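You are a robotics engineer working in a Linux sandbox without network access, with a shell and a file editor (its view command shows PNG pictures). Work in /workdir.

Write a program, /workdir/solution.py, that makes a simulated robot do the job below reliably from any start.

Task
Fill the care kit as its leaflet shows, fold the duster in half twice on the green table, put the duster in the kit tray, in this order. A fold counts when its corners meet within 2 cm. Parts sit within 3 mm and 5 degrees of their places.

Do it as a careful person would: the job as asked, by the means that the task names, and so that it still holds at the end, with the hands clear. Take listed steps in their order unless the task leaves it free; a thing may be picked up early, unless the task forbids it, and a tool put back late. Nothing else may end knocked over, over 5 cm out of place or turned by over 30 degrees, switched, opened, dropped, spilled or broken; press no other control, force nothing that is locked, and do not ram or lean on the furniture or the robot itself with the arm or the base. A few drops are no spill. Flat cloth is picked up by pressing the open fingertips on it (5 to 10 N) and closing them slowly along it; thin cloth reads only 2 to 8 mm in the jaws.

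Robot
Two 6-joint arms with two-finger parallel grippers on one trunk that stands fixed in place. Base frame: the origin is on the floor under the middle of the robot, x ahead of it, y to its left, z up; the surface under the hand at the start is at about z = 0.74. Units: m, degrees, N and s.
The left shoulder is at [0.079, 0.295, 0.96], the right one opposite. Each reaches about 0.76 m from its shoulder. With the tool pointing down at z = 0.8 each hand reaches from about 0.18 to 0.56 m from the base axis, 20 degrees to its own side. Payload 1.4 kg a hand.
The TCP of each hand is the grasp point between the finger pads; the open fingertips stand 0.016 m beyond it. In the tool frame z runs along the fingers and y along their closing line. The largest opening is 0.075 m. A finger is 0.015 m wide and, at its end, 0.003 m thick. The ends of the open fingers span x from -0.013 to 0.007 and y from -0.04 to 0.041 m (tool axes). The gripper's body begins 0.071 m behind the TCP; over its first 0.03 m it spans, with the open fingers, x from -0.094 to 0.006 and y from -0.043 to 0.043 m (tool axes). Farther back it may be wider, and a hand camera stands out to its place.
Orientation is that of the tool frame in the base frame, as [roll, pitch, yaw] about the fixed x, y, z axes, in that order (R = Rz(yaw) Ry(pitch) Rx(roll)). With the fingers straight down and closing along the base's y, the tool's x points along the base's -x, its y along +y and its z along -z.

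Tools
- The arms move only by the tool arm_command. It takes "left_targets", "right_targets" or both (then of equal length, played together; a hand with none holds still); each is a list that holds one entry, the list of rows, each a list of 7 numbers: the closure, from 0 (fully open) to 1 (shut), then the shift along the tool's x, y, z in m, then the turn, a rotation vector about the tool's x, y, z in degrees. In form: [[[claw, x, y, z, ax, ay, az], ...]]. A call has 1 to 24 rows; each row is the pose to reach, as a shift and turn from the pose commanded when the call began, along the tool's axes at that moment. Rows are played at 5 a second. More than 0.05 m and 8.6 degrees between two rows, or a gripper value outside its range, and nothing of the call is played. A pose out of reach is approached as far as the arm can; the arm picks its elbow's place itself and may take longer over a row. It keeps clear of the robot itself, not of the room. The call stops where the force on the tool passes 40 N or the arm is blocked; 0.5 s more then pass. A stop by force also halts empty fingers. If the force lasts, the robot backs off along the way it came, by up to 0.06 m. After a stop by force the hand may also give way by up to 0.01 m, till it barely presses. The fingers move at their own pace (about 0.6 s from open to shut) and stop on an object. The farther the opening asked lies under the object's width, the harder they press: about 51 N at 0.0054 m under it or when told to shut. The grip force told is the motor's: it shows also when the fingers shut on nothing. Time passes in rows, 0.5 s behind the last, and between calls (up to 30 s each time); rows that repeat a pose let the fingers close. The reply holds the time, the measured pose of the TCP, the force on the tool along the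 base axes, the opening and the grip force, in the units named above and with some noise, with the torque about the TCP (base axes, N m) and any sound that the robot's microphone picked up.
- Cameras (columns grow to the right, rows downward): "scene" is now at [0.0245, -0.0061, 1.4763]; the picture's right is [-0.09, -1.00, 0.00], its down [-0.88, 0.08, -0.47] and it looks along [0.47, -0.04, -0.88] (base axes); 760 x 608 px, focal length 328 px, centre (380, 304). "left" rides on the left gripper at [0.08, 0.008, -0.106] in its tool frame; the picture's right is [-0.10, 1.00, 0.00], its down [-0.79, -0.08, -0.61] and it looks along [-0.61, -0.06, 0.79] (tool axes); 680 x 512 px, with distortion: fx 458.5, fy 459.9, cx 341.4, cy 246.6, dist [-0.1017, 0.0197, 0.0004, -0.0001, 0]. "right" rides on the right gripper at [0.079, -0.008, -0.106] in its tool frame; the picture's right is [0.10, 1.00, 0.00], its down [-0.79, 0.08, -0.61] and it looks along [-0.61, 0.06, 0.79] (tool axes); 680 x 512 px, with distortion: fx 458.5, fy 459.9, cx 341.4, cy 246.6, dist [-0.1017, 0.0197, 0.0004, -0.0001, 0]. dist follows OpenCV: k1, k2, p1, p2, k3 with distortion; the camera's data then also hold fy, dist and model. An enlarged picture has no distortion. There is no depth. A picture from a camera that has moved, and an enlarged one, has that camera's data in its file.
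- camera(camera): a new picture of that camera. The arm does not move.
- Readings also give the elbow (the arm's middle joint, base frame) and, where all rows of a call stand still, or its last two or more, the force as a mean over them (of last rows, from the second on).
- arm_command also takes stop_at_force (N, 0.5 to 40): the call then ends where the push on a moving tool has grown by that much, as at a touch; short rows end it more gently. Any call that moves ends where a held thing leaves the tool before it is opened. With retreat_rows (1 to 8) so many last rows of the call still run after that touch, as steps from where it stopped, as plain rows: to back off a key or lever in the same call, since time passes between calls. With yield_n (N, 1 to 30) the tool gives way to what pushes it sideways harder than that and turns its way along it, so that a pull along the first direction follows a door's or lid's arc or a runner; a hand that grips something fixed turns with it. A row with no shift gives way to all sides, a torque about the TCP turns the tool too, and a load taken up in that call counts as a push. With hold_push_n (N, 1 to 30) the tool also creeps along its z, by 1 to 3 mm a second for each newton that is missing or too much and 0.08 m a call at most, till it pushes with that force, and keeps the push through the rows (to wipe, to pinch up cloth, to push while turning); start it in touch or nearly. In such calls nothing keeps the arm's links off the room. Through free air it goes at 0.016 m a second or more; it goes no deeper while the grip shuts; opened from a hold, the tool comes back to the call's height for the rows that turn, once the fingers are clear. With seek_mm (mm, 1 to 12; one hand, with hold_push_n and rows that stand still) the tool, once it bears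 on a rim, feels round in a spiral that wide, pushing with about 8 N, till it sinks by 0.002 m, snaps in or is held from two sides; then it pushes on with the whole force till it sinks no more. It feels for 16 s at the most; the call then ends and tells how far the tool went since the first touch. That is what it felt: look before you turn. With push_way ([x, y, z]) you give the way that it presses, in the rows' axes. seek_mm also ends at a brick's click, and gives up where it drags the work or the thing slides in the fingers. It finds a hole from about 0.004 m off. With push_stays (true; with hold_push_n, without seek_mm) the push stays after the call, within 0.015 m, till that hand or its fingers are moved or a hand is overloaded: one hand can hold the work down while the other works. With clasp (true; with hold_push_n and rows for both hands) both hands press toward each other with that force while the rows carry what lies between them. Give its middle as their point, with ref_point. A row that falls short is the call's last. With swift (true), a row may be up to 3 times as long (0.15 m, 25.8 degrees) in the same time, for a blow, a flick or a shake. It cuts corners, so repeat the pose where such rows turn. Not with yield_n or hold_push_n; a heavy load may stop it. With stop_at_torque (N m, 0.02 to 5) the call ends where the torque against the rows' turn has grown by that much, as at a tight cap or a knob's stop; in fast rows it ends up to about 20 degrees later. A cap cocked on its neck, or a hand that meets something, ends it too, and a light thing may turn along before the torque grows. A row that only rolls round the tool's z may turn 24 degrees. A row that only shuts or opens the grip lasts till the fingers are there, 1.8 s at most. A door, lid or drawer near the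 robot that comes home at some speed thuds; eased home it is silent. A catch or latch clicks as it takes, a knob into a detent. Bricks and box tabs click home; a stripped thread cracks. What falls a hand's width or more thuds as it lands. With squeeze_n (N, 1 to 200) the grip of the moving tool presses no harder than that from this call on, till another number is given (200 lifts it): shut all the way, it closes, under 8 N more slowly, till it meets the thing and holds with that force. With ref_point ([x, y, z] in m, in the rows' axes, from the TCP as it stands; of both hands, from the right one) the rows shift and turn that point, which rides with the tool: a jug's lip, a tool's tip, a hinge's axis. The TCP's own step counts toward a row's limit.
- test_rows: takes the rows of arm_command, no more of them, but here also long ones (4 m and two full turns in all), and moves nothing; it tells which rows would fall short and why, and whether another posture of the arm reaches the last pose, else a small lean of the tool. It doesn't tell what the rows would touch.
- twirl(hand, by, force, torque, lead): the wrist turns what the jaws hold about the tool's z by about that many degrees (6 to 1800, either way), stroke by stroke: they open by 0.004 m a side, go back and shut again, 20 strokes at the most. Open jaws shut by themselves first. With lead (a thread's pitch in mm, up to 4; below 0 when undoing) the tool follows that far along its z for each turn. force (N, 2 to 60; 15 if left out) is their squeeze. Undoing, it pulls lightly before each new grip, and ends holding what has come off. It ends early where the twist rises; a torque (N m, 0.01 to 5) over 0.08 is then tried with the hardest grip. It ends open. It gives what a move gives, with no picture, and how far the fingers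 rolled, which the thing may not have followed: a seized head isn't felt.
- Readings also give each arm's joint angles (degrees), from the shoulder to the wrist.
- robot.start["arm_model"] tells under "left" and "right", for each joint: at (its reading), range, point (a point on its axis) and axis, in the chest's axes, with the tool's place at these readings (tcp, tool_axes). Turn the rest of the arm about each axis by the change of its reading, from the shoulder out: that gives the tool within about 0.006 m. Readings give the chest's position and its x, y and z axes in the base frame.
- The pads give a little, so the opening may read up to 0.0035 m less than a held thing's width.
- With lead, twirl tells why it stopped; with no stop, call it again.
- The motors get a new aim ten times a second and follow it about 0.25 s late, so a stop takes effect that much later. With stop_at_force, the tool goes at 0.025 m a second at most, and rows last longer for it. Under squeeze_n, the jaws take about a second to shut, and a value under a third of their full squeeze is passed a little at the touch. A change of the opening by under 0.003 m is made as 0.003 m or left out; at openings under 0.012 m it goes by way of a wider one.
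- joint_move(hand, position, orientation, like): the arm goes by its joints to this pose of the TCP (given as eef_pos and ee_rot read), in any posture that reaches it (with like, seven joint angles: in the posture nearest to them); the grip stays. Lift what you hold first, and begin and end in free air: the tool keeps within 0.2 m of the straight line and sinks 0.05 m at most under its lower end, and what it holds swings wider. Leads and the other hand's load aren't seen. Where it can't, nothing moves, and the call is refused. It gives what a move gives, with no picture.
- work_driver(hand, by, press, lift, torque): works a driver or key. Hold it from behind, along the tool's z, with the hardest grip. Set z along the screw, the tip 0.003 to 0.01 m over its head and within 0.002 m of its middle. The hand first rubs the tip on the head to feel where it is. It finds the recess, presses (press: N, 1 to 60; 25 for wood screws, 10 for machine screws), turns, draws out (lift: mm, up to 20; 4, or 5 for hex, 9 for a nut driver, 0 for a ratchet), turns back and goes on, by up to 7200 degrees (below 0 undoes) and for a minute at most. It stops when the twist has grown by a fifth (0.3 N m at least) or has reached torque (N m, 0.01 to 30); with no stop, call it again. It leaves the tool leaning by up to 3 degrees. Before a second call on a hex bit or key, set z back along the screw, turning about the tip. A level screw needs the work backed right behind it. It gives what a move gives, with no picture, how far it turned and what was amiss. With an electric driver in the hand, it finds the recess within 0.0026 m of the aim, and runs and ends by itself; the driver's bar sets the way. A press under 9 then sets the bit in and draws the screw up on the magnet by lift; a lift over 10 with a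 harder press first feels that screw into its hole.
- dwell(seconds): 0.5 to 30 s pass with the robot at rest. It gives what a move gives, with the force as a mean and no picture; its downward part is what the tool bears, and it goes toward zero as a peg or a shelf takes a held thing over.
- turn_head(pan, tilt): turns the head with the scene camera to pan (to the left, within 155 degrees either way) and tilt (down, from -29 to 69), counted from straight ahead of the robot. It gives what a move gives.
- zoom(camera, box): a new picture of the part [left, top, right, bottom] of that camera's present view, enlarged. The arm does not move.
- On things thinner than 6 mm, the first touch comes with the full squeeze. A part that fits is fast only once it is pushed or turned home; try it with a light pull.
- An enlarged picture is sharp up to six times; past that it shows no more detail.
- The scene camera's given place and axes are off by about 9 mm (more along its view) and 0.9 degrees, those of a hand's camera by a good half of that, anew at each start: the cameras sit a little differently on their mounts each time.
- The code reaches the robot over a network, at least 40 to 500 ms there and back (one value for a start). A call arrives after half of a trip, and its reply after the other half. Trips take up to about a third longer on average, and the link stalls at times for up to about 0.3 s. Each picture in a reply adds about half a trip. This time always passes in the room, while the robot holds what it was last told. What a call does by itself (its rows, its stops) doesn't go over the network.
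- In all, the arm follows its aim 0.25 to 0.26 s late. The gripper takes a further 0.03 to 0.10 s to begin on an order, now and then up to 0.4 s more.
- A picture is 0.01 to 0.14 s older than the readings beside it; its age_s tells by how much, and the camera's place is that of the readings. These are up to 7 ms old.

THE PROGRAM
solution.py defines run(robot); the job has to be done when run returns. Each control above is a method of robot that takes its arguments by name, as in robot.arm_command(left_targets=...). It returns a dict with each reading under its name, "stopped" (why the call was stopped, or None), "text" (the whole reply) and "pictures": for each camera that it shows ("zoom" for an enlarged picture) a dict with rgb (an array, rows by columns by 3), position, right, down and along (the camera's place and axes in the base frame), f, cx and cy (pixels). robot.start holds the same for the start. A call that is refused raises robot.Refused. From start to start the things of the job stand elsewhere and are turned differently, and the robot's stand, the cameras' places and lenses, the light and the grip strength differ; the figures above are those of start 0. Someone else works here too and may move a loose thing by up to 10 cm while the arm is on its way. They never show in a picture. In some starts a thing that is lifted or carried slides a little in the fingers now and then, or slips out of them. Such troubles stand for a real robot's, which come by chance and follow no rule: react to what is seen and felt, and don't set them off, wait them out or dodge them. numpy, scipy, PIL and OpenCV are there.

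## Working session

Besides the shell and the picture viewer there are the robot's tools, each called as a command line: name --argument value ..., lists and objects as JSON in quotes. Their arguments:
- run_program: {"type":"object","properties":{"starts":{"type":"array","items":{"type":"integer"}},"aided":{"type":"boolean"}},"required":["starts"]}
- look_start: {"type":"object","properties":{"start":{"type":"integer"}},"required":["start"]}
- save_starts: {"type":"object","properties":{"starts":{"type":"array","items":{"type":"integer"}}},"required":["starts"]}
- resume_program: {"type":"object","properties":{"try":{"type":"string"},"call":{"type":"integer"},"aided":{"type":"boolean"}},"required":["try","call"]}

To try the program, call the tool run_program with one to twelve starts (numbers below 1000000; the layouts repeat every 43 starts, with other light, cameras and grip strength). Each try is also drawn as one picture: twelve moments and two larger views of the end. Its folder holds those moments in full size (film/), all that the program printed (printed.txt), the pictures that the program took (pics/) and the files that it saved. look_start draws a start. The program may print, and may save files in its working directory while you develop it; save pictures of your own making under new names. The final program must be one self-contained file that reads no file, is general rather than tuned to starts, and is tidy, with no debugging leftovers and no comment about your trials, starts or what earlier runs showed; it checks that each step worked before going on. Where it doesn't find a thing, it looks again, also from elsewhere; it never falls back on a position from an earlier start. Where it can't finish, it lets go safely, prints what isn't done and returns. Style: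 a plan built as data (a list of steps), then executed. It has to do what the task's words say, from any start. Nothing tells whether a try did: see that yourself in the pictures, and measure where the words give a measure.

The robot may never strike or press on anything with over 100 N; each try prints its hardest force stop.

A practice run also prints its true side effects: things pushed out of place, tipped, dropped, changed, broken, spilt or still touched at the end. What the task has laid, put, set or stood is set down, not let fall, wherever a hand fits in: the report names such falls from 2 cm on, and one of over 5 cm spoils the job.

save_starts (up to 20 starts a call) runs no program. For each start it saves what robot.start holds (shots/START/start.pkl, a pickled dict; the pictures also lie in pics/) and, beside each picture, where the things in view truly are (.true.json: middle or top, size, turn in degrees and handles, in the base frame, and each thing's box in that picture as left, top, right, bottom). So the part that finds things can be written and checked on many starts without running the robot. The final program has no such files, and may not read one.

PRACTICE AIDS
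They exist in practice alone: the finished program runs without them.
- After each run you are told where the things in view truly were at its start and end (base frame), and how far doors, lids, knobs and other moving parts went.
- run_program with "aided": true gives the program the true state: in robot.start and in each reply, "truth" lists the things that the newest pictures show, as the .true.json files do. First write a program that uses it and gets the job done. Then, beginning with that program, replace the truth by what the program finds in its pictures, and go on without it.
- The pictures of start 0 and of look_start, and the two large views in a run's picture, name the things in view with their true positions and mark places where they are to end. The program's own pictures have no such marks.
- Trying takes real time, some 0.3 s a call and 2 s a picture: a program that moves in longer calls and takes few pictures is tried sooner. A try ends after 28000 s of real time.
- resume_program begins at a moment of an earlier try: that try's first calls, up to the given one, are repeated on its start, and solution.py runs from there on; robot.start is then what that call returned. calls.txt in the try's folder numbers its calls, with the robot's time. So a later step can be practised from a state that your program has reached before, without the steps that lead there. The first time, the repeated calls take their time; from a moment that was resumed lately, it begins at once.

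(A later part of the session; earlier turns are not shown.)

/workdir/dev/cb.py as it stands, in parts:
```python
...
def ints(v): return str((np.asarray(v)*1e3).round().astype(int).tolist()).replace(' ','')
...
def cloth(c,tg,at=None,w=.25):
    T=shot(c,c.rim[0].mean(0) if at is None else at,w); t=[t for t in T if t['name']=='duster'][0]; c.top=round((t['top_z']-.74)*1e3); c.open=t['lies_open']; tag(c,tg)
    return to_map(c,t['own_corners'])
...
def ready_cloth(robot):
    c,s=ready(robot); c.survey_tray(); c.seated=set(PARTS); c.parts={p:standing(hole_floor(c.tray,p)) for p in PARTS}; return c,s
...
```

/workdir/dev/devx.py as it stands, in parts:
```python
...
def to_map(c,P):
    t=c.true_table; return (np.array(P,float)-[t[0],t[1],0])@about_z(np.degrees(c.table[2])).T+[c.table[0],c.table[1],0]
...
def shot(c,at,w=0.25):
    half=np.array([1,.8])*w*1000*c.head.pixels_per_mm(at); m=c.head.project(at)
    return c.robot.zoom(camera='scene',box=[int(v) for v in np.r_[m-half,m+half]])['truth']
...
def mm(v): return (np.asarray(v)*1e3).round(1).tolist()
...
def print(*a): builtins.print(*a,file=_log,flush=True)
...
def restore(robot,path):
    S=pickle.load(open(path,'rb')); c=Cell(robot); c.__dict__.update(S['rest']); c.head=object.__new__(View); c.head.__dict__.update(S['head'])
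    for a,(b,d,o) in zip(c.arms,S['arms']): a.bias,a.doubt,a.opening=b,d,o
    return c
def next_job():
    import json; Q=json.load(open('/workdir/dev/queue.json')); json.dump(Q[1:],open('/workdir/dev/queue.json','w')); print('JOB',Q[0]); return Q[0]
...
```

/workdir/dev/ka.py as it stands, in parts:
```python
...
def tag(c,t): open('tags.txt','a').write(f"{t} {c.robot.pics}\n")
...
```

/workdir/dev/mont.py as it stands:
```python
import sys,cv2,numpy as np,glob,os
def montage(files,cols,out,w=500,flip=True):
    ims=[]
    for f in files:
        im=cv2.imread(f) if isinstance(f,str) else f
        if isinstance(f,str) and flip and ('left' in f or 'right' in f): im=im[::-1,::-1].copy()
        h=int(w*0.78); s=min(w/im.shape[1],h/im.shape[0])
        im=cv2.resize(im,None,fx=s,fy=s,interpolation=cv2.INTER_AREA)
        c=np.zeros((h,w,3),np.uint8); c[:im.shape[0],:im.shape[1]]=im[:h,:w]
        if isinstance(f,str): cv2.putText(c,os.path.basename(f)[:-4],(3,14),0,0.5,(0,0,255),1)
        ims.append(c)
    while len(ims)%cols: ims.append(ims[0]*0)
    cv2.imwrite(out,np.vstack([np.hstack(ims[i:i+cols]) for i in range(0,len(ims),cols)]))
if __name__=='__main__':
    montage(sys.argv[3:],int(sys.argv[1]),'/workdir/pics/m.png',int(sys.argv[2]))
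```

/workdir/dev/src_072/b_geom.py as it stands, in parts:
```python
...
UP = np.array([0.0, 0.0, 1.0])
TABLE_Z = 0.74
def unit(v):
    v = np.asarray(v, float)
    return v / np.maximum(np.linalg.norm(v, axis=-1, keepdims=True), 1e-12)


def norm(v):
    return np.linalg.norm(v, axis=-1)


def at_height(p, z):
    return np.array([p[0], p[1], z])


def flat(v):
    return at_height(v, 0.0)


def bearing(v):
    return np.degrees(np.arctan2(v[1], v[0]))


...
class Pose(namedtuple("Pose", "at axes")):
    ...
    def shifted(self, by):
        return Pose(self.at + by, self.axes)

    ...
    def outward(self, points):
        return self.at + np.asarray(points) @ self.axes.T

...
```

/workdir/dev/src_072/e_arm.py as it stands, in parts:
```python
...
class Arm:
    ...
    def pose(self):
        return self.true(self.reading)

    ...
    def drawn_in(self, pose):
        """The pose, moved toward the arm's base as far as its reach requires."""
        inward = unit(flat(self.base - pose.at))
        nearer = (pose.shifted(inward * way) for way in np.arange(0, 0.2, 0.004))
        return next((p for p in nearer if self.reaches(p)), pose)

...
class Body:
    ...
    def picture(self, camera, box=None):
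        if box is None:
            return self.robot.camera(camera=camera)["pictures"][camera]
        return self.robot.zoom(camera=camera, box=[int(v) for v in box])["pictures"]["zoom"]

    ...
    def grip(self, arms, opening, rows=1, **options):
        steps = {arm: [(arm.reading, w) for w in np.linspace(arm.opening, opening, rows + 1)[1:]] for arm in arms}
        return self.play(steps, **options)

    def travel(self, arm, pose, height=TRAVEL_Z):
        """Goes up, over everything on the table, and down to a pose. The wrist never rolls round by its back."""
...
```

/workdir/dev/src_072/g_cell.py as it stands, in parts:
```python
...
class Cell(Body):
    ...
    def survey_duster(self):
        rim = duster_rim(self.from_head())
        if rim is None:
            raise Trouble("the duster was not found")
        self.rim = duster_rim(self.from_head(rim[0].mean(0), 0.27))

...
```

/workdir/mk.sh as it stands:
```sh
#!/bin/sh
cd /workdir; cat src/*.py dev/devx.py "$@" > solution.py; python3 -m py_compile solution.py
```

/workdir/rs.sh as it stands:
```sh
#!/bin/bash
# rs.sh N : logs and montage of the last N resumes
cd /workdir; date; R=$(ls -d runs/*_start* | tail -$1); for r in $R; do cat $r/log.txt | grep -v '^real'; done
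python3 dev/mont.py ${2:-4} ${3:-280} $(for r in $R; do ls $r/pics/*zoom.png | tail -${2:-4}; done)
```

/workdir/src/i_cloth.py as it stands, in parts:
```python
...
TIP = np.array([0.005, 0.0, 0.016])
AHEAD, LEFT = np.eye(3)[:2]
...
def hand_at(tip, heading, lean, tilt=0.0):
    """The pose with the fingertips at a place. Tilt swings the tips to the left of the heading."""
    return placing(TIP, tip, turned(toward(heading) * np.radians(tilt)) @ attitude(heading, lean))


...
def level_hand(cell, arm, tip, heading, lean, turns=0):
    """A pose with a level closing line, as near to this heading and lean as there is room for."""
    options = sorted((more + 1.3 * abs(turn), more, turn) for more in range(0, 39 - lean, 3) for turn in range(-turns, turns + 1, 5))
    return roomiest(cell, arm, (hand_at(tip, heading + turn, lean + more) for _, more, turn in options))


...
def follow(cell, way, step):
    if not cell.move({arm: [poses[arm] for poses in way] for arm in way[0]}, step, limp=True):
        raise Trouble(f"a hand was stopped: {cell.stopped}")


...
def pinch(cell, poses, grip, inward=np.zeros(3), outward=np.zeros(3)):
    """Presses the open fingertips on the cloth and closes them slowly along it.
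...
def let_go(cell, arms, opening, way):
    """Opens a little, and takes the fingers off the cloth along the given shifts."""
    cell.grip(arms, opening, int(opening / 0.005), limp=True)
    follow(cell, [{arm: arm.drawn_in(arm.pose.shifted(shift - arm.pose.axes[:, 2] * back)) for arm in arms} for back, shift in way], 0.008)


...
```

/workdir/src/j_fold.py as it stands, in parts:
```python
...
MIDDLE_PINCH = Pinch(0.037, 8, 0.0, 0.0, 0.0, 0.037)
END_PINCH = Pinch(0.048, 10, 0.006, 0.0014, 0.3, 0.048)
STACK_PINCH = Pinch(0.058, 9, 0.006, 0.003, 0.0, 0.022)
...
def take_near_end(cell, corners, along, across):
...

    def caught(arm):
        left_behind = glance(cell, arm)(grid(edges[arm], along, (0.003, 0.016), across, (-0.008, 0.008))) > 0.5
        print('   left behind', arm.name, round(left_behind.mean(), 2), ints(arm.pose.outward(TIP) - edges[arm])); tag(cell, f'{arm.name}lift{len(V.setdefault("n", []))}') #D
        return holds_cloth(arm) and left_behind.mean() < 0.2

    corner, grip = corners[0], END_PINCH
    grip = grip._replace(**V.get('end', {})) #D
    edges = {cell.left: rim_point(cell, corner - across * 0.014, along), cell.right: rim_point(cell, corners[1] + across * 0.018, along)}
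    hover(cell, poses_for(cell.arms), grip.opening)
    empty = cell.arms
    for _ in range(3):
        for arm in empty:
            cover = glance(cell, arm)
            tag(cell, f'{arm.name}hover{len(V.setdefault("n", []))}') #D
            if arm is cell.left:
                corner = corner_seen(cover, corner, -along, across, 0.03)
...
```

```bash
cd /workdir && ./rs.sh 6 3 300 | cut -c1-170
```

```text
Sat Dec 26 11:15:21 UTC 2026
JOB {'s': 9, 'shift': -0.009}
   bore 6 [[-2.0, 1.0, 10.0], [-1.0, -3.0, 10.0]]
  at ['[3,62,1]', '[-3,-70,-1]']
  lift [4.1, 3.9] [(19, -1), (19, -2)] near [[-2,14,0],[-2,9,3]] far [3,0]
JOB {'s': 9, 'shift': 0.014}
   bore 7 [[-2.0, 2.0, 10.0], [-3.0, -5.0, 8.0]]
  at ['[2,62,1]', '[-2,-47,-1]']
  lift [4.1, 3.9] [(20, -2), (19, -2)] near [[-2,14,-1],[-2,9,2]] far [5,0]
JOB {'s': 9, 'shift': 0, 'w2': 0.043, 'fwd': -0.0025}
   bore 7 [[-1.0, 1.0, 10.0], [-2.0, -5.0, 9.0]]
  at ['[0,61,1]', '[-4,-61,-1]']
  lift [3.7, 3.2] [(15, -2), (26, -1)] near [[-1,13,-1],[-2,7,1]] far [5,0]
JOB {'s': 9, 'shift': -0.0085}
   bore 8 [[-0.0, 2.0, 10.0], [-1.0, -3.0, 9.0]]
  at ['[2,61,1]', '[-3,-70,-1]']
  lift [4.1, 3.9] [(19, -1), (19, -2)] near [[-2,14,-1],[-2,9,2]] far [4,-1]
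JOB {'s': 9, 'shift': 0.013}
   bore 6 [[-2.0, 2.0, 10.0], [-1.0, -3.0, 9.0]]
  at ['[3,61,1]', '[-2,-49,-1]']
  lift [4.1, 3.6] [(20, -3), (22, -2)] near [[-2,14,-1],[-2,9,2]] far [5,0]
JOB {'s': 9, 'shift': 0.0005, 'w2': 0.043, 'fwd': -0.0025}
   bore 7 [[-2.0, 2.0, 11.0], [-2.0, -3.0, 9.0]]
  at ['[0,61,1]', '[-4,-61,-1]']
  lift [5.8, 3.2] [(37, -1), (21, -1)] near [[-3,12,-1],[-3,7,1]] far [5,0]
```

View /workdir/pics/m.png

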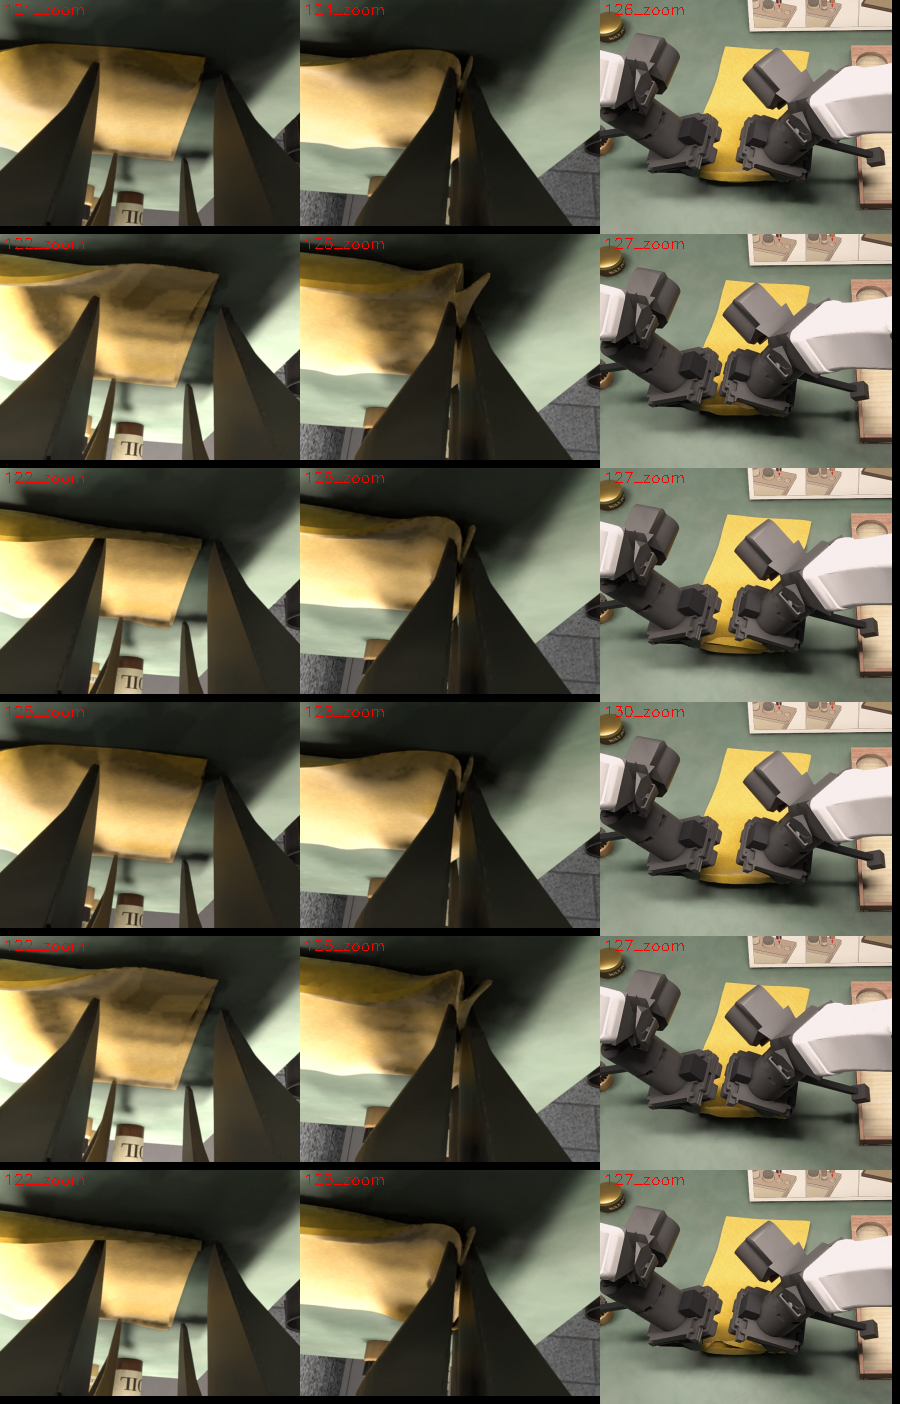

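```bash
cd /workdir && sed -i 's/corners\[1\] + across \* 0.018/corners[1] + across * 0.009/; s/END_PINCH = Pinch(0.048, 10, 0.006, 0.0014, 0.3, 0.048)/END_PINCH = Pinch(0.046, 10, 0.006, 0.0014, 0.3, 0.046)/' src/j_fold.py; head -8 runs/087_start0/log.txt | cut -c1-200; grep -n "^#" runs/087_start0/replies.txt | sed -n 8,48p | cut -c1-110; sed -n 20,46p runs/087_start0/calls.txt | tr '\n' ';'
```

```text
V {'end': {'opening': 0.045}, 'stack': {'level_to': 0.058}, 'off': 0.06}
   bare 0.0
   bore 8 [[-3.0, 1.0, 7.0], [-1.0, -1.0, 7.0]]
   pinch [('[2,-1,-1]', 1.8, 51, 8), ('[2,2,-1]', 1.8, 51, 6)]
fold1 GAPS [40,-15] [0,-18] angle -83 sides [309,158,322,147] box 164x342 fill 0.86 at 417,45
   bare 0.018
turned GAPS [19,34] [18,-2] angle 0 sides [145,313,160,320] box 162x342 fill 0.89 at 424,21
   bare 0.0
74:#8 arm_command {'left_targets': 1, 'right_targets': 1}
99:#9 arm_command {'left_targets': 19, 'swift': True}
121:#10 arm_command {'right_targets': 19, 'swift': True}
143:#11 arm_command {'left_targets': 4, 'right_targets': 4}
166:#12 zoom {'camera': 'scene', 'box': [256, 263, 472, 436]}
167:#13 arm_command {'left_targets': 3, 'right_targets': 3}
190:#14 arm_command {'right_targets': 1}
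212:#15 arm_command {'left_targets': 1, 'right_targets': 1}
235:#16 arm_command {'left_targets': 1, 'right_targets': 1}
258:#17 arm_command {'left_targets': 1, 'right_targets': 1}
281:#18 arm_command {'left_targets': 1, 'right_targets': 1}
304:#19 arm_command {'left_targets': 1, 'right_targets': 1}
327:#20 arm_command {'left_targets': 1, 'right_targets': 1}
350:#21 arm_command {'right_targets': 1}
372:#22 arm_command {'left_targets': 1, 'right_targets': 1}
395:#23 arm_command {'left_targets': 12, 'right_targets': 12}
420:#24 arm_command {'left_targets': 16, 'right_targets': 16}
443:#25 arm_command {'left_targets': 24, 'right_targets': 24}
466:#26 arm_command {'left_targets': 4, 'right_targets': 4}
491:#27 arm_command {'left_targets': 7, 'right_targets': 7}
514:#28 arm_command {'left_targets': 3, 'right_targets': 3}
537:#29 arm_command {'right_targets': 19, 'swift': True}
561:#30 arm_command {'left_targets': 19, 'swift': True}
585:#31 camera {'camera': 'scene'}
586:#32 zoom {'camera': 'scene', 'box': [259, 263, 475, 436]}
587:#33 zoom {'camera': 'scene', 'box': [266, 270, 466, 430]}
588:#34 camera {'camera': 'scene'}
589:#35 zoom {'camera': 'scene', 'box': [259, 263, 475, 436]}
590:#36 arm_command {'left_targets': 1, 'right_targets': 1}
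615:#37 arm_command {'left_targets': 17, 'swift': True}
637:#38 arm_command {'right_targets': 18, 'swift': True}
659:#39 arm_command {'left_targets': 4, 'right_targets': 4}
682:#40 zoom {'camera': 'scene', 'box': [258, 263, 474, 436]}
683:#41 arm_command {'left_targets': 3, 'right_targets': 3}
706:#42 arm_command {'left_targets': 1, 'right_targets': 1}
729:#43 arm_command {'left_targets': 7, 'right_targets': 7, 'hold_push_n': 3, 'push_way': [0.4106211126487844,
754:#44 arm_command {'left_targets': 23, 'right_targets': 23, 'hold_push_n': 3, 'push_way': [0.412211432702771
779:#45 arm_command {'left_targets': 5, 'right_targets': 5}
802:#46 arm_command {'left_targets': 3, 'right_targets': 3}
825:#47 arm_command {'left_targets': 17, 'swift': True}
849:#48 arm_command {'right_targets': 18, 'swift': True}
20 26.2 s arm_command;21 26.9 s arm_command;22 27.7 s arm_command;23 32.7 s arm_command;24 36.5 s arm_command;25 41.9 s arm_command;26 43.4 s arm_command;27 45.4 s arm_command;28 46.5 s arm_command;29 50.9 s arm_command;30 55.3 s arm_command;31 55.4 s camera;32 55.5 s zoom;33 55.6 s zoom;34 55.7 s camera;35 55.8 s zoom;36 56.9 s arm_command;37 60.8 s arm_command;38 65.0 s arm_command;39 66.4 s arm_command;40 66.4 s zoom;41 67.6 s arm_command;42 68.4 s arm_command;43 70.4 s arm_command;44 75.6 s arm_command;45 77.3 s arm_command;46 78.5 s arm_command;
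```

```bash
cd /workdir && cat > dev/cf.py <<'EOF'

def experiment(robot):
    import glob
    J=next_job(); c=restore(robot,glob.glob(f"/workdir/dev/cal/{J['s']}_*.pkl")[0])
    for a in c.arms: a.opening=0.
    mid=at_height((c.left.pose.outward(TIP)+c.right.pose.outward(TIP))/2,TABLE_Z)
    def look(t):
        for n in ('left','right'): c.picture(n,(150,130,530,416))
        C=to_map(c,[t for t in shot(c,mid+AHEAD*.07,.23) if t['name']=='duster'][0]['own_corners'])
        print(' ',t,mm([a.width for a in c.arms]),[(ints(a.pose.outward(TIP)-mid),round(a.force[2])) for a in c.arms],'gaps',ints((C[3]-C[0])[:2]),ints((C[2]-C[1])[:2]))
    print([ (round(np.degrees(np.arcsin(a.pose.axes[2,1]))),a.pose.axes[:,2].round(2).tolist()) for a in c.arms])
    look('held'); c.grip(c.arms,.022,4,limp=True); look('open')
    for back,shift in ((.012,-.003),(.015,-.001),(.023,-.002)):
        follow(c,[{a:a.drawn_in(a.pose.shifted(AHEAD*shift-a.pose.axes[:,2]*back)) for a in c.arms}],.008); look('back')
EOF
echo '[{"s":0}]' > dev/queue.json; ./mk.sh dev/ka.py dev/cb.py dev/cf.py
```

```text
(no output)
```

resume_program --try "087_start0" --call 25 --aided true

```text
start 0: the program ran to its end; ended at 53 s after 19 calls; force stops 0; side effects: none; picture: runs/104_start0/film.png
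truly, at the start (base frame, m): polish tin middle [0.356, 0.335, 0.755], turned 120.0 degrees; oil bottle middle [0.445, 0.283, 0.779], turned 68.0 degrees; buffing brush middle [0.637, 0.288, 0.759], turned 42.0 degrees; filler stick middle [0.701, 0.227, 0.765], turned -64.0 degrees; filler stick middle [0.264, 0.264, 0.765], turned -78.0 degrees; duster middle [0.423, 0.032, 0.74], its own corners [[0.253, 0.196, 0.741], [0.262, -0.128, 0.741], [0.585, -0.125, 0.741], [0.576, 0.198, 0.741]], 100% lying open; green table top [0.535, -0.02, 0.74], turned -90.0 degrees; kit tray top [0.389, -0.286, 0.745], turned -90.0 degrees; kit tray middle [0.43, -0.286, 0.753], turned -90.0 degrees
truly, at the end (base frame, m): polish tin middle [0.356, 0.335, 0.755], turned 120.0 degrees; oil bottle middle [0.445, 0.283, 0.779], turned 68.0 degrees; buffing brush middle [0.637, 0.288, 0.759], turned 42.0 degrees; filler stick middle [0.701, 0.227, 0.765], turned -64.0 degrees; duster middle [0.41, 0.03, 0.743], its own corners [[0.441, 0.208, 0.741], [0.497, -0.111, 0.741], [0.497, -0.129, 0.741], [0.482, 0.192, 0.741]], 53% lying open; green table top [0.535, -0.02, 0.74], turned -90.0 degrees; kit tray top [0.389, -0.286, 0.745], turned -90.0 degrees; kit tray middle [0.43, -0.286, 0.753], turned -90.0 degrees; care kit leaflet middle [0.737, -0.172, 0.873], turned -89.0 degrees
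```

```bash
cd /workdir; r=$(ls -d runs/*_start* | tail -1); cat $r/log.txt; python3 dev/mont.py 3 380 $(ls $r/pics/*zoom.png | tail -15)
```

```text
JOB {'s': 0}
[(31, [0.49, -0.29, -0.82]), (-30, [0.48, 0.29, -0.83])]
  held [1.8, 1.8] [('[2,135,8]', 3), ('[-2,-135,5]', 1)] gaps [39,-14] [0,-18]
  open [22.5, 21.5] [('[1,137,7]', 1), ('[-1,-137,6]', 2)] gaps [40,-15] [0,-18]
  back [22.5, 21.5] [('[-9,141,16]', -2), ('[-11,-139,16]', -3)] gaps [41,-15] [0,-18]
  back [22.5, 21.5] [('[-18,145,29]', -2), ('[-19,-144,28]', -2)] gaps [41,-15] [0,-18]
  back [22.5, 21.5] [('[-30,150,50]', -1), ('[-31,-150,48]', -1)] gaps [41,-15] [0,-18]
real 42
```

View /workdir/pics/m.png

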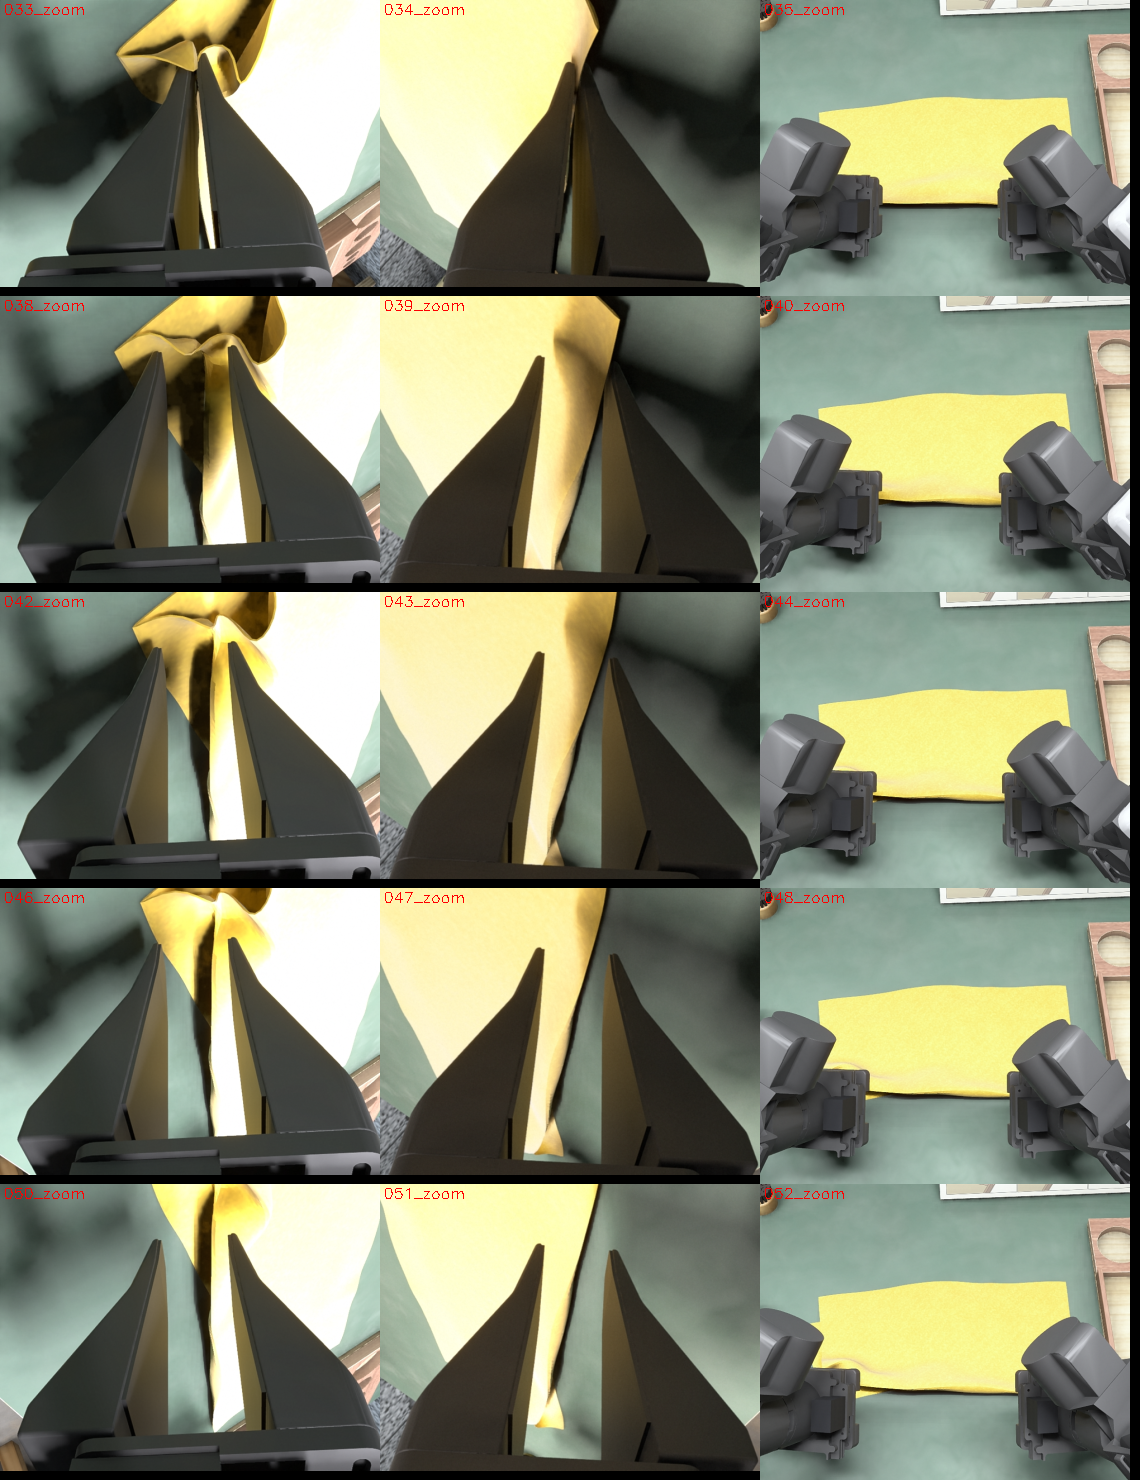

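```bash
cd /workdir && cat > dev/cf.py <<'EOF'

def experiment(robot):
    import glob
    J=next_job(); c=cell=restore(robot,glob.glob(f"/workdir/dev/cal/{J['s']}_*.pkl")[0]); c.tray=None
    c.survey_tray=None
    for a in c.arms: a.opening=0.
    middle=at_height((c.left.pose.outward(TIP)+c.right.pose.outward(TIP))/2,TABLE_Z); across=unit(flat(c.left.pose.outward(TIP)-c.right.pose.outward(TIP)))
    def look(t):
        c.picture('left'); c.picture('right')
        C=to_map(c,[t for t in shot(c,middle+UP*.05,.26) if t['name']=='duster'][0]['own_corners'])
        print(' ',t,mm([a.width for a in c.arms]),[(ints(a.pose.outward(TIP)-middle),round(a.force[1]),round(a.force[2])) for a in c.arms],ints(C-middle))
    def hands(at,tilt,line=LEFT): return {arm:hand_at(at+line*half*arm.side,bearing(-line*arm.side),16,tilt*arm.side) for arm in c.arms}
    end = np.array([np.clip(0.35, cell.table[0] - 0.258, cell.table[0] - 0.178), max(0.0, cell.table[1] + 0.045), TABLE_Z + 0.008])
    top = at_height(end + AHEAD * 0.21, TABLE_Z + 0.175)
    half = norm(cell.left.pose.outward(TIP) - cell.right.pose.outward(TIP)) / 2 + 0.001
    look('pinch')
    follow(cell, [{arm: arm.pose.shifted(UP * 0.03) for arm in cell.arms}],.02); look('up')
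    follow(cell, [hands(at_height(middle * 0.7 + top * 0.3, top[2]), 0, across), hands(top, 12)], 0.02); look('top')
    follow(cell, [hands((top + end) / 2 + (0.01, 0, -0.008), 18)], 0.012); look('half')
    follow(cell, [hands(end + (0.02, 0, 0.006), 30), hands(end, 30)], 0.012); look('end')
EOF
echo '[{"s":0}]' > dev/queue.json; ./mk.sh dev/ka.py dev/cb.py dev/cf.py
```

```text
(no output)
```

resume_program --try "087_start0" --call 23 --aided true

```text
start 0: the program ran to its end; ended at 45 s after 19 calls; force stops 0; side effects: duster is still touched; picture: runs/105_start0/film.png
truly, at the start (base frame, m): polish tin middle [0.356, 0.335, 0.755], turned 120.0 degrees; oil bottle middle [0.445, 0.283, 0.779], turned 68.0 degrees; buffing brush middle [0.637, 0.288, 0.759], turned 42.0 degrees; filler stick middle [0.701, 0.227, 0.765], turned -64.0 degrees; filler stick middle [0.264, 0.264, 0.765], turned -78.0 degrees; duster middle [0.423, 0.032, 0.74], its own corners [[0.253, 0.196, 0.741], [0.262, -0.128, 0.741], [0.585, -0.125, 0.741], [0.576, 0.198, 0.741]], 100% lying open; green table top [0.535, -0.02, 0.74], turned -90.0 degrees; kit tray top [0.389, -0.286, 0.745], turned -90.0 degrees; kit tray middle [0.43, -0.286, 0.753], turned -90.0 degrees
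truly, at the end (base frame, m): oil bottle middle [0.445, 0.283, 0.779], turned 68.0 degrees; buffing brush middle [0.637, 0.288, 0.759], turned 42.0 degrees; filler stick middle [0.701, 0.227, 0.765], turned -64.0 degrees; filler stick middle [0.264, 0.264, 0.765], turned -78.0 degrees; duster middle [0.412, 0.028, 0.744], its own corners [[0.462, 0.205, 0.741], [0.495, -0.117, 0.741], [0.496, -0.133, 0.741], [0.479, 0.19, 0.741]], 51% lying open; green table top [0.535, -0.02, 0.74], turned -90.0 degrees; kit tray middle [0.43, -0.286, 0.753], turned -90.0 degrees; care kit leaflet middle [0.737, -0.172, 0.873], turned -89.0 degrees
```

```bash
cd /workdir; r=$(ls -d runs/*_start* | tail -1); cat $r/log.txt; python3 dev/mont.py 3 400 $(ls $r/pics/*.png | tail -15)
```

```text
JOB {'s': 0}
  pinch [1.8, 1.8] [('[-6,135,0]', -1, 8), ('[6,-135,-1]', 0, 5)] [[-147,158,1],[-133,-166,1],[150,-157,1],[129,164,1]]
  up [1.8, 1.8] [('[-9,134,25]', 0, -3), ('[6,-135,24]', 1, -2)] [[-145,159,1],[-131,-165,1],[145,-153,1],[114,170,1]]
  top [1.8, 1.8] [('[141,127,178]', 1, -2), ('[138,-144,177]', -2, -2)] [[147,164,64],[127,-156,32],[133,-169,35],[183,141,52]]
  half [1.8, 1.8] [('[48,126,80]', -1, 0), ('[46,-146,82]', 3, 0)] [[74,163,1],[114,-156,1],[115,-171,1],[105,152,1]]
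  end [1.8, 1.8] [('[-68,124,9]', 0, 2), ('[-68,-146,7]', 1, -2)] [[38,169,1],[76,-152,1],[78,-168,1],[55,155,1]]
real 60
```

View /workdir/pics/m.png

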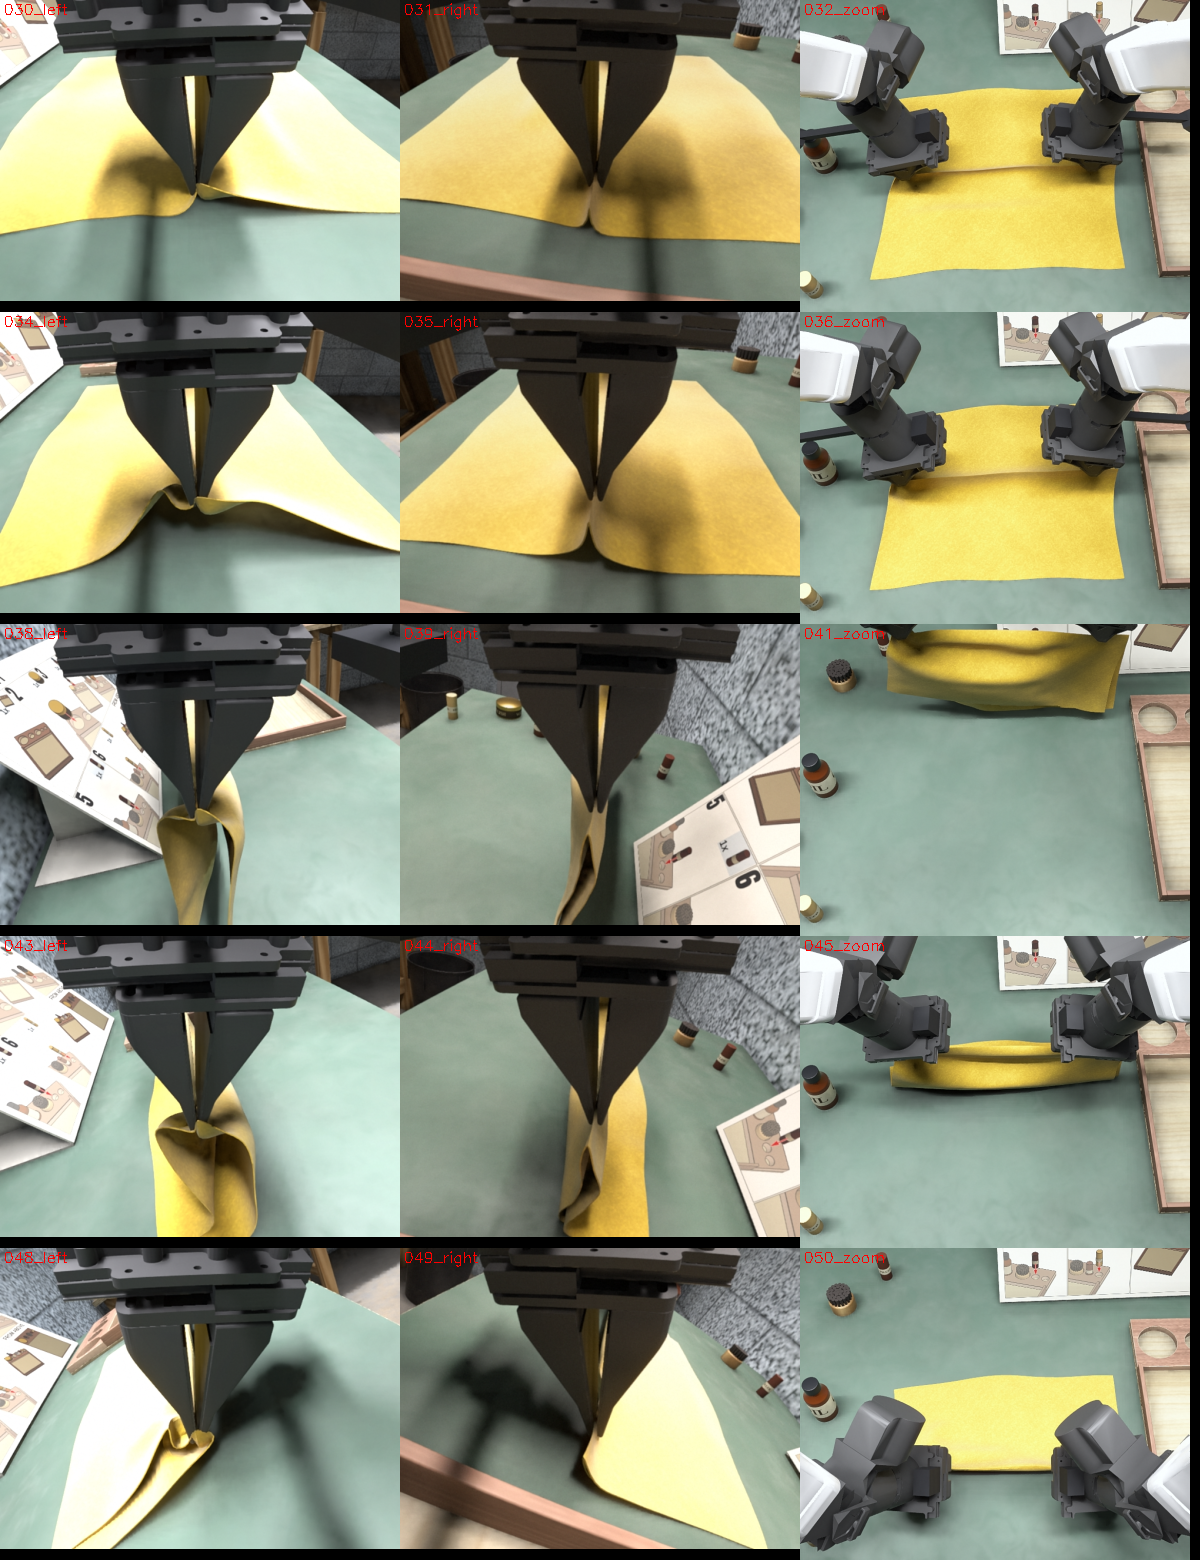

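```bash
cd /workdir; cat > dev/cg.py <<'EOF'

def experiment(robot):
    c,s=ready_cloth(robot); c.survey_duster()
    inset={14:.013,28:.025,10:.013,22:.025,0:.013,9:.025}[s]
    lines=(15,10,5) if s in (22,0,28) else (12,8,4)
    for n,(k,off) in enumerate(zip(lines,(.003,-.003,.002))):
        C=cloth(c,'flat'); across=unit(flat(C[0]-C[1])); along=np.cross(across,UP)
        poses={}
        for arm,corner in ((c.left,C[0]),(c.right,C[1])):
            tip=at_height(corner+along*(k*.01615+off*arm.side)-across*arm.side*inset,TABLE_Z)
            poses[arm]=level_hand(c,arm,tip,bearing(-across*arm.side),16,10)
        if n==0:
            c.grip(c.arms,.037)
            for arm,pose in poses.items(): c.travel(arm,arm.drawn_in(pose.shifted(-pose.axes[:,2]*.06)))
        follow(c,[{a:p.shifted(UP*.028) for a,p in poses.items()}],.02)
        pinch(c,poses,MIDDLE_PINCH); low={a:a.pose.shifted(UP*.003) for a in c.arms}
        follow(c,[{a:a.pose.shifted(UP*.025) for a in c.arms}],.012)
        for a in c.arms: c.picture(a.name,(190,250,490,475)); tag(c,f'{a.name}{n}')
        follow(c,[low],.012); let_go(c,c.arms,.037,[(0,UP*.04)])
EOF
./mk.sh dev/ka.py dev/cb.py dev/cg.py
```

```text
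(no output)
```

run_program --starts '[14,10,0,28,22,9]' --aided true

```text
start 14: the program ran to its end; ended at 104 s after 85 calls; force stops 0; side effects: none; picture: runs/106_start14/film.png
truly, at the start (base frame, m): polish tin middle [0.423, 0.418, 0.755], turned 28.0 degrees; oil bottle middle [0.679, 0.383, 0.779], turned -144.0 degrees; buffing brush middle [0.544, 0.39, 0.759], turned 39.0 degrees; filler stick middle [0.738, 0.304, 0.765], turned 170.0 degrees; filler stick middle [0.523, 0.318, 0.765], turned 159.0 degrees; duster middle [0.537, 0.109, 0.74], its own corners [[0.358, 0.264, 0.741], [0.383, -0.058, 0.741], [0.705, -0.04, 0.741], [0.68, 0.282, 0.741]], 100% lying open; green table top [0.635, 0.03, 0.74], turned -90.0 degrees; kit tray top [0.489, -0.236, 0.745], turned -90.0 degrees; kit tray middle [0.53, -0.236, 0.753], turned -90.0 degrees
truly, at the end (base frame, m): polish tin middle [0.423, 0.418, 0.755], turned 28.0 degrees; oil bottle middle [0.679, 0.383, 0.779], turned -144.0 degrees; buffing brush middle [0.544, 0.39, 0.759], turned 39.0 degrees; filler stick middle [0.738, 0.304, 0.765], turned 170.0 degrees; duster middle [0.539, 0.102, 0.743], its own corners [[0.408, 0.264, 0.741], [0.422, -0.052, 0.741], [0.669, -0.063, 0.741], [0.679, 0.26, 0.741]], 85% lying open; green table top [0.635, 0.03, 0.74], turned -90.0 degrees; kit tray top [0.489, -0.236, 0.745], turned -90.0 degrees; kit tray middle [0.53, -0.236, 0.753], turned -90.0 degrees; care kit leaflet middle [0.836, -0.138, 0.873], turned -91.0 degrees

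start 10: the program ran to its end; ended at 95 s after 73 calls; force stops 0; side effects: none; picture: runs/106_start10/film.png
truly, at the start (base frame, m): polish tin middle [0.428, 0.342, 0.755], turned -80.0 degrees; oil bottle middle [0.648, 0.422, 0.779], turned -50.0 degrees; buffing brush middle [0.514, 0.308, 0.759], turned -131.0 degrees; filler stick middle [0.561, 0.388, 0.765], turned 73.0 degrees; filler stick middle [0.338, 0.396, 0.765], turned 82.0 degrees; duster middle [0.489, 0.084, 0.74], its own corners [[0.312, 0.242, 0.741], [0.333, -0.081, 0.741], [0.655, -0.067, 0.741], [0.635, 0.256, 0.741]], 100% lying open; green table top [0.585, 0.03, 0.74], turned -90.0 degrees; kit tray top [0.439, -0.236, 0.745], turned -90.0 degrees; kit tray middle [0.48, -0.236, 0.753], turned -90.0 degrees
truly, at the end (base frame, m): polish tin middle [0.428, 0.342, 0.755], turned -80.0 degrees; oil bottle middle [0.648, 0.422, 0.779], turned -50.0 degrees; buffing brush middle [0.514, 0.308, 0.759], turned -131.0 degrees; filler stick middle [0.561, 0.388, 0.765], turned 73.0 degrees; filler stick middle [0.338, 0.396, 0.765], turned 82.0 degrees; duster middle [0.498, 0.084, 0.742], its own corners [[0.36, 0.238, 0.741], [0.378, -0.073, 0.741], [0.642, -0.072, 0.741], [0.629, 0.251, 0.741]], 86% lying open; green table top [0.585, 0.03, 0.74], turned -90.0 degrees; kit tray top [0.439, -0.236, 0.745], turned -90.0 degrees; kit tray middle [0.48, -0.236, 0.753], turned -90.0 degrees; care kit leaflet middle [0.785, -0.152, 0.873], turned -93.0 degrees

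start 0: the program ran to its end; ended at 107 s after 82 calls; force stops 0; side effects: none; picture: runs/106_start0/film.png
truly, at the start (base frame, m): polish tin middle [0.356, 0.335, 0.755], turned 120.0 degrees; oil bottle middle [0.445, 0.283, 0.779], turned 68.0 degrees; buffing brush middle [0.637, 0.288, 0.759], turned 42.0 degrees; filler stick middle [0.701, 0.227, 0.765], turned -64.0 degrees; filler stick middle [0.264, 0.264, 0.765], turned -78.0 degrees; duster middle [0.423, 0.032, 0.74], its own corners [[0.253, 0.196, 0.741], [0.262, -0.128, 0.741], [0.585, -0.125, 0.741], [0.576, 0.198, 0.741]], 100% lying open; green table top [0.535, -0.02, 0.74], turned -90.0 degrees; kit tray top [0.389, -0.286, 0.745], turned -90.0 degrees; kit tray middle [0.43, -0.286, 0.753], turned -90.0 degrees
truly, at the end (base frame, m): polish tin middle [0.356, 0.335, 0.755], turned 120.0 degrees; oil bottle middle [0.445, 0.283, 0.779], turned 68.0 degrees; buffing brush middle [0.637, 0.288, 0.759], turned 42.0 degrees; filler stick middle [0.701, 0.227, 0.765], turned -64.0 degrees; filler stick middle [0.264, 0.264, 0.765], turned -78.0 degrees; duster middle [0.433, 0.035, 0.742], its own corners [[0.285, 0.19, 0.741], [0.314, -0.128, 0.741], [0.574, -0.119, 0.741], [0.564, 0.203, 0.741]], 87% lying open; green table top [0.535, -0.02, 0.74], turned -90.0 degrees; kit tray top [0.389, -0.286, 0.745], turned -90.0 degrees; kit tray middle [0.43, -0.286, 0.753], turned -90.0 degrees; care kit leaflet middle [0.737, -0.172, 0.873], turned -89.0 degrees

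start 28: the program ran to its end; ended at 88 s after 74 calls; force stops 0; side effects: none; picture: runs/106_start28/film.png
truly, at the start (base frame, m): polish tin middle [0.632, 0.287, 0.755], turned 166.0 degrees; oil bottle middle [0.336, 0.251, 0.779], turned -75.0 degrees; buffing brush middle [0.282, 0.401, 0.759], turned -177.0 degrees; filler stick middle [0.551, 0.331, 0.765], turned 133.0 degrees; filler stick middle [0.334, 0.373, 0.765], turned -18.0 degrees; duster middle [0.435, 0.049, 0.74], its own corners [[0.238, 0.181, 0.741], [0.303, -0.136, 0.741], [0.621, -0.077, 0.741], [0.556, 0.239, 0.741]], 100% lying open; green table top [0.535, -0.02, 0.74], turned -90.0 degrees; kit tray top [0.389, -0.286, 0.745], turned -90.0 degrees; kit tray middle [0.43, -0.286, 0.753], turned -90.0 degrees
truly, at the end (base frame, m): polish tin middle [0.632, 0.287, 0.755], turned 166.0 degrees; oil bottle middle [0.336, 0.251, 0.779], turned -75.0 degrees; buffing brush middle [0.282, 0.401, 0.759], turned -177.0 degrees; filler stick middle [0.551, 0.331, 0.765], turned 133.0 degrees; filler stick middle [0.334, 0.373, 0.765], turned -18.0 degrees; duster middle [0.448, 0.052, 0.743], its own corners [[0.287, 0.189, 0.741], [0.356, -0.121, 0.741], [0.577, -0.095, 0.741], [0.559, 0.226, 0.741]], 81% lying open; green table top [0.535, -0.02, 0.74], turned -90.0 degrees; kit tray top [0.389, -0.286, 0.745], turned -90.0 degrees; kit tray middle [0.43, -0.286, 0.753], turned -90.0 degrees; care kit leaflet middle [0.734, -0.212, 0.873], turned -90.0 degrees

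start 22: the program ran to its end; ended at 104 s after 73 calls; force stops 0; side effects: none; picture: runs/106_start22/film.png
truly, at the start (base frame, m): polish tin middle [0.339, 0.359, 0.755], turned -154.0 degrees; oil bottle middle [0.567, 0.349, 0.779], turned 108.0 degrees; buffing brush middle [0.57, 0.228, 0.759], turned -84.0 degrees; filler stick middle [0.458, 0.405, 0.765], turned 178.0 degrees; filler stick middle [0.417, 0.304, 0.765], turned 162.0 degrees; duster middle [0.378, 0.077, 0.74], its own corners [[0.201, 0.235, 0.741], [0.221, -0.088, 0.741], [0.544, -0.074, 0.741], [0.524, 0.248, 0.741]], 100% lying open; green table top [0.485, 0.03, 0.74], turned -90.0 degrees; kit tray top [0.339, -0.236, 0.745], turned -90.0 degrees; kit tray middle [0.38, -0.236, 0.753], turned -90.0 degrees; care kit leaflet middle [0.682, -0.091, 0.873], turned -87.0 degrees
truly, at the end (base frame, m): polish tin middle [0.339, 0.359, 0.755], turned -154.0 degrees; oil bottle middle [0.567, 0.349, 0.779], turned 108.0 degrees; buffing brush middle [0.57, 0.228, 0.759], turned -84.0 degrees; filler stick middle [0.458, 0.405, 0.765], turned 178.0 degrees; filler stick middle [0.417, 0.304, 0.765], turned 162.0 degrees; duster middle [0.402, 0.083, 0.744], its own corners [[0.285, 0.253, 0.741], [0.274, -0.066, 0.741], [0.538, -0.072, 0.741], [0.513, 0.249, 0.741]], 81% lying open; green table top [0.485, 0.03, 0.74], turned -90.0 degrees; kit tray top [0.339, -0.236, 0.745], turned -90.0 degrees; kit tray middle [0.38, -0.236, 0.753], turned -90.0 degrees; care kit leaflet middle [0.682, -0.091, 0.873], turned -87.0 degrees

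start 9: the program ran to its end; ended at 113 s after 82 calls; force stops 0; side effects: none; picture: runs/106_start9/film.png
truly, at the start (base frame, m): polish tin middle [0.685, 0.394, 0.755], turned -11.0 degrees; oil bottle middle [0.376, 0.381, 0.779], turned -39.0 degrees; buffing brush middle [0.436, 0.351, 0.759], turned -90.0 degrees; filler stick middle [0.611, 0.43, 0.765], turned 170.0 degrees; filler stick middle [0.433, 0.45, 0.765], turned 130.0 degrees; duster middle [0.51, 0.149, 0.74], its own corners [[0.331, 0.304, 0.741], [0.356, -0.019, 0.741], [0.679, 0.001, 0.741], [0.653, 0.323, 0.741]], 100% lying open; green table top [0.585, 0.08, 0.74], turned -90.0 degrees; kit tray top [0.439, -0.186, 0.745], turned -90.0 degrees; kit tray middle [0.48, -0.186, 0.753], turned -90.0 degrees
truly, at the end (base frame, m): polish tin middle [0.685, 0.394, 0.755], turned -11.0 degrees; oil bottle middle [0.376, 0.381, 0.779], turned -39.0 degrees; buffing brush middle [0.436, 0.351, 0.759], turned -90.0 degrees; filler stick middle [0.433, 0.45, 0.765], turned 130.0 degrees; duster middle [0.519, 0.151, 0.744], its own corners [[0.396, 0.31, 0.741], [0.411, -0.01, 0.746], [0.656, -0.003, 0.741], [0.636, 0.32, 0.741]], 80% lying open; green table top [0.585, 0.08, 0.74], turned -90.0 degrees; kit tray middle [0.48, -0.186, 0.753], turned -90.0 degrees; care kit leaflet middle [0.783, -0.083, 0.873], turned -89.0 degrees
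```

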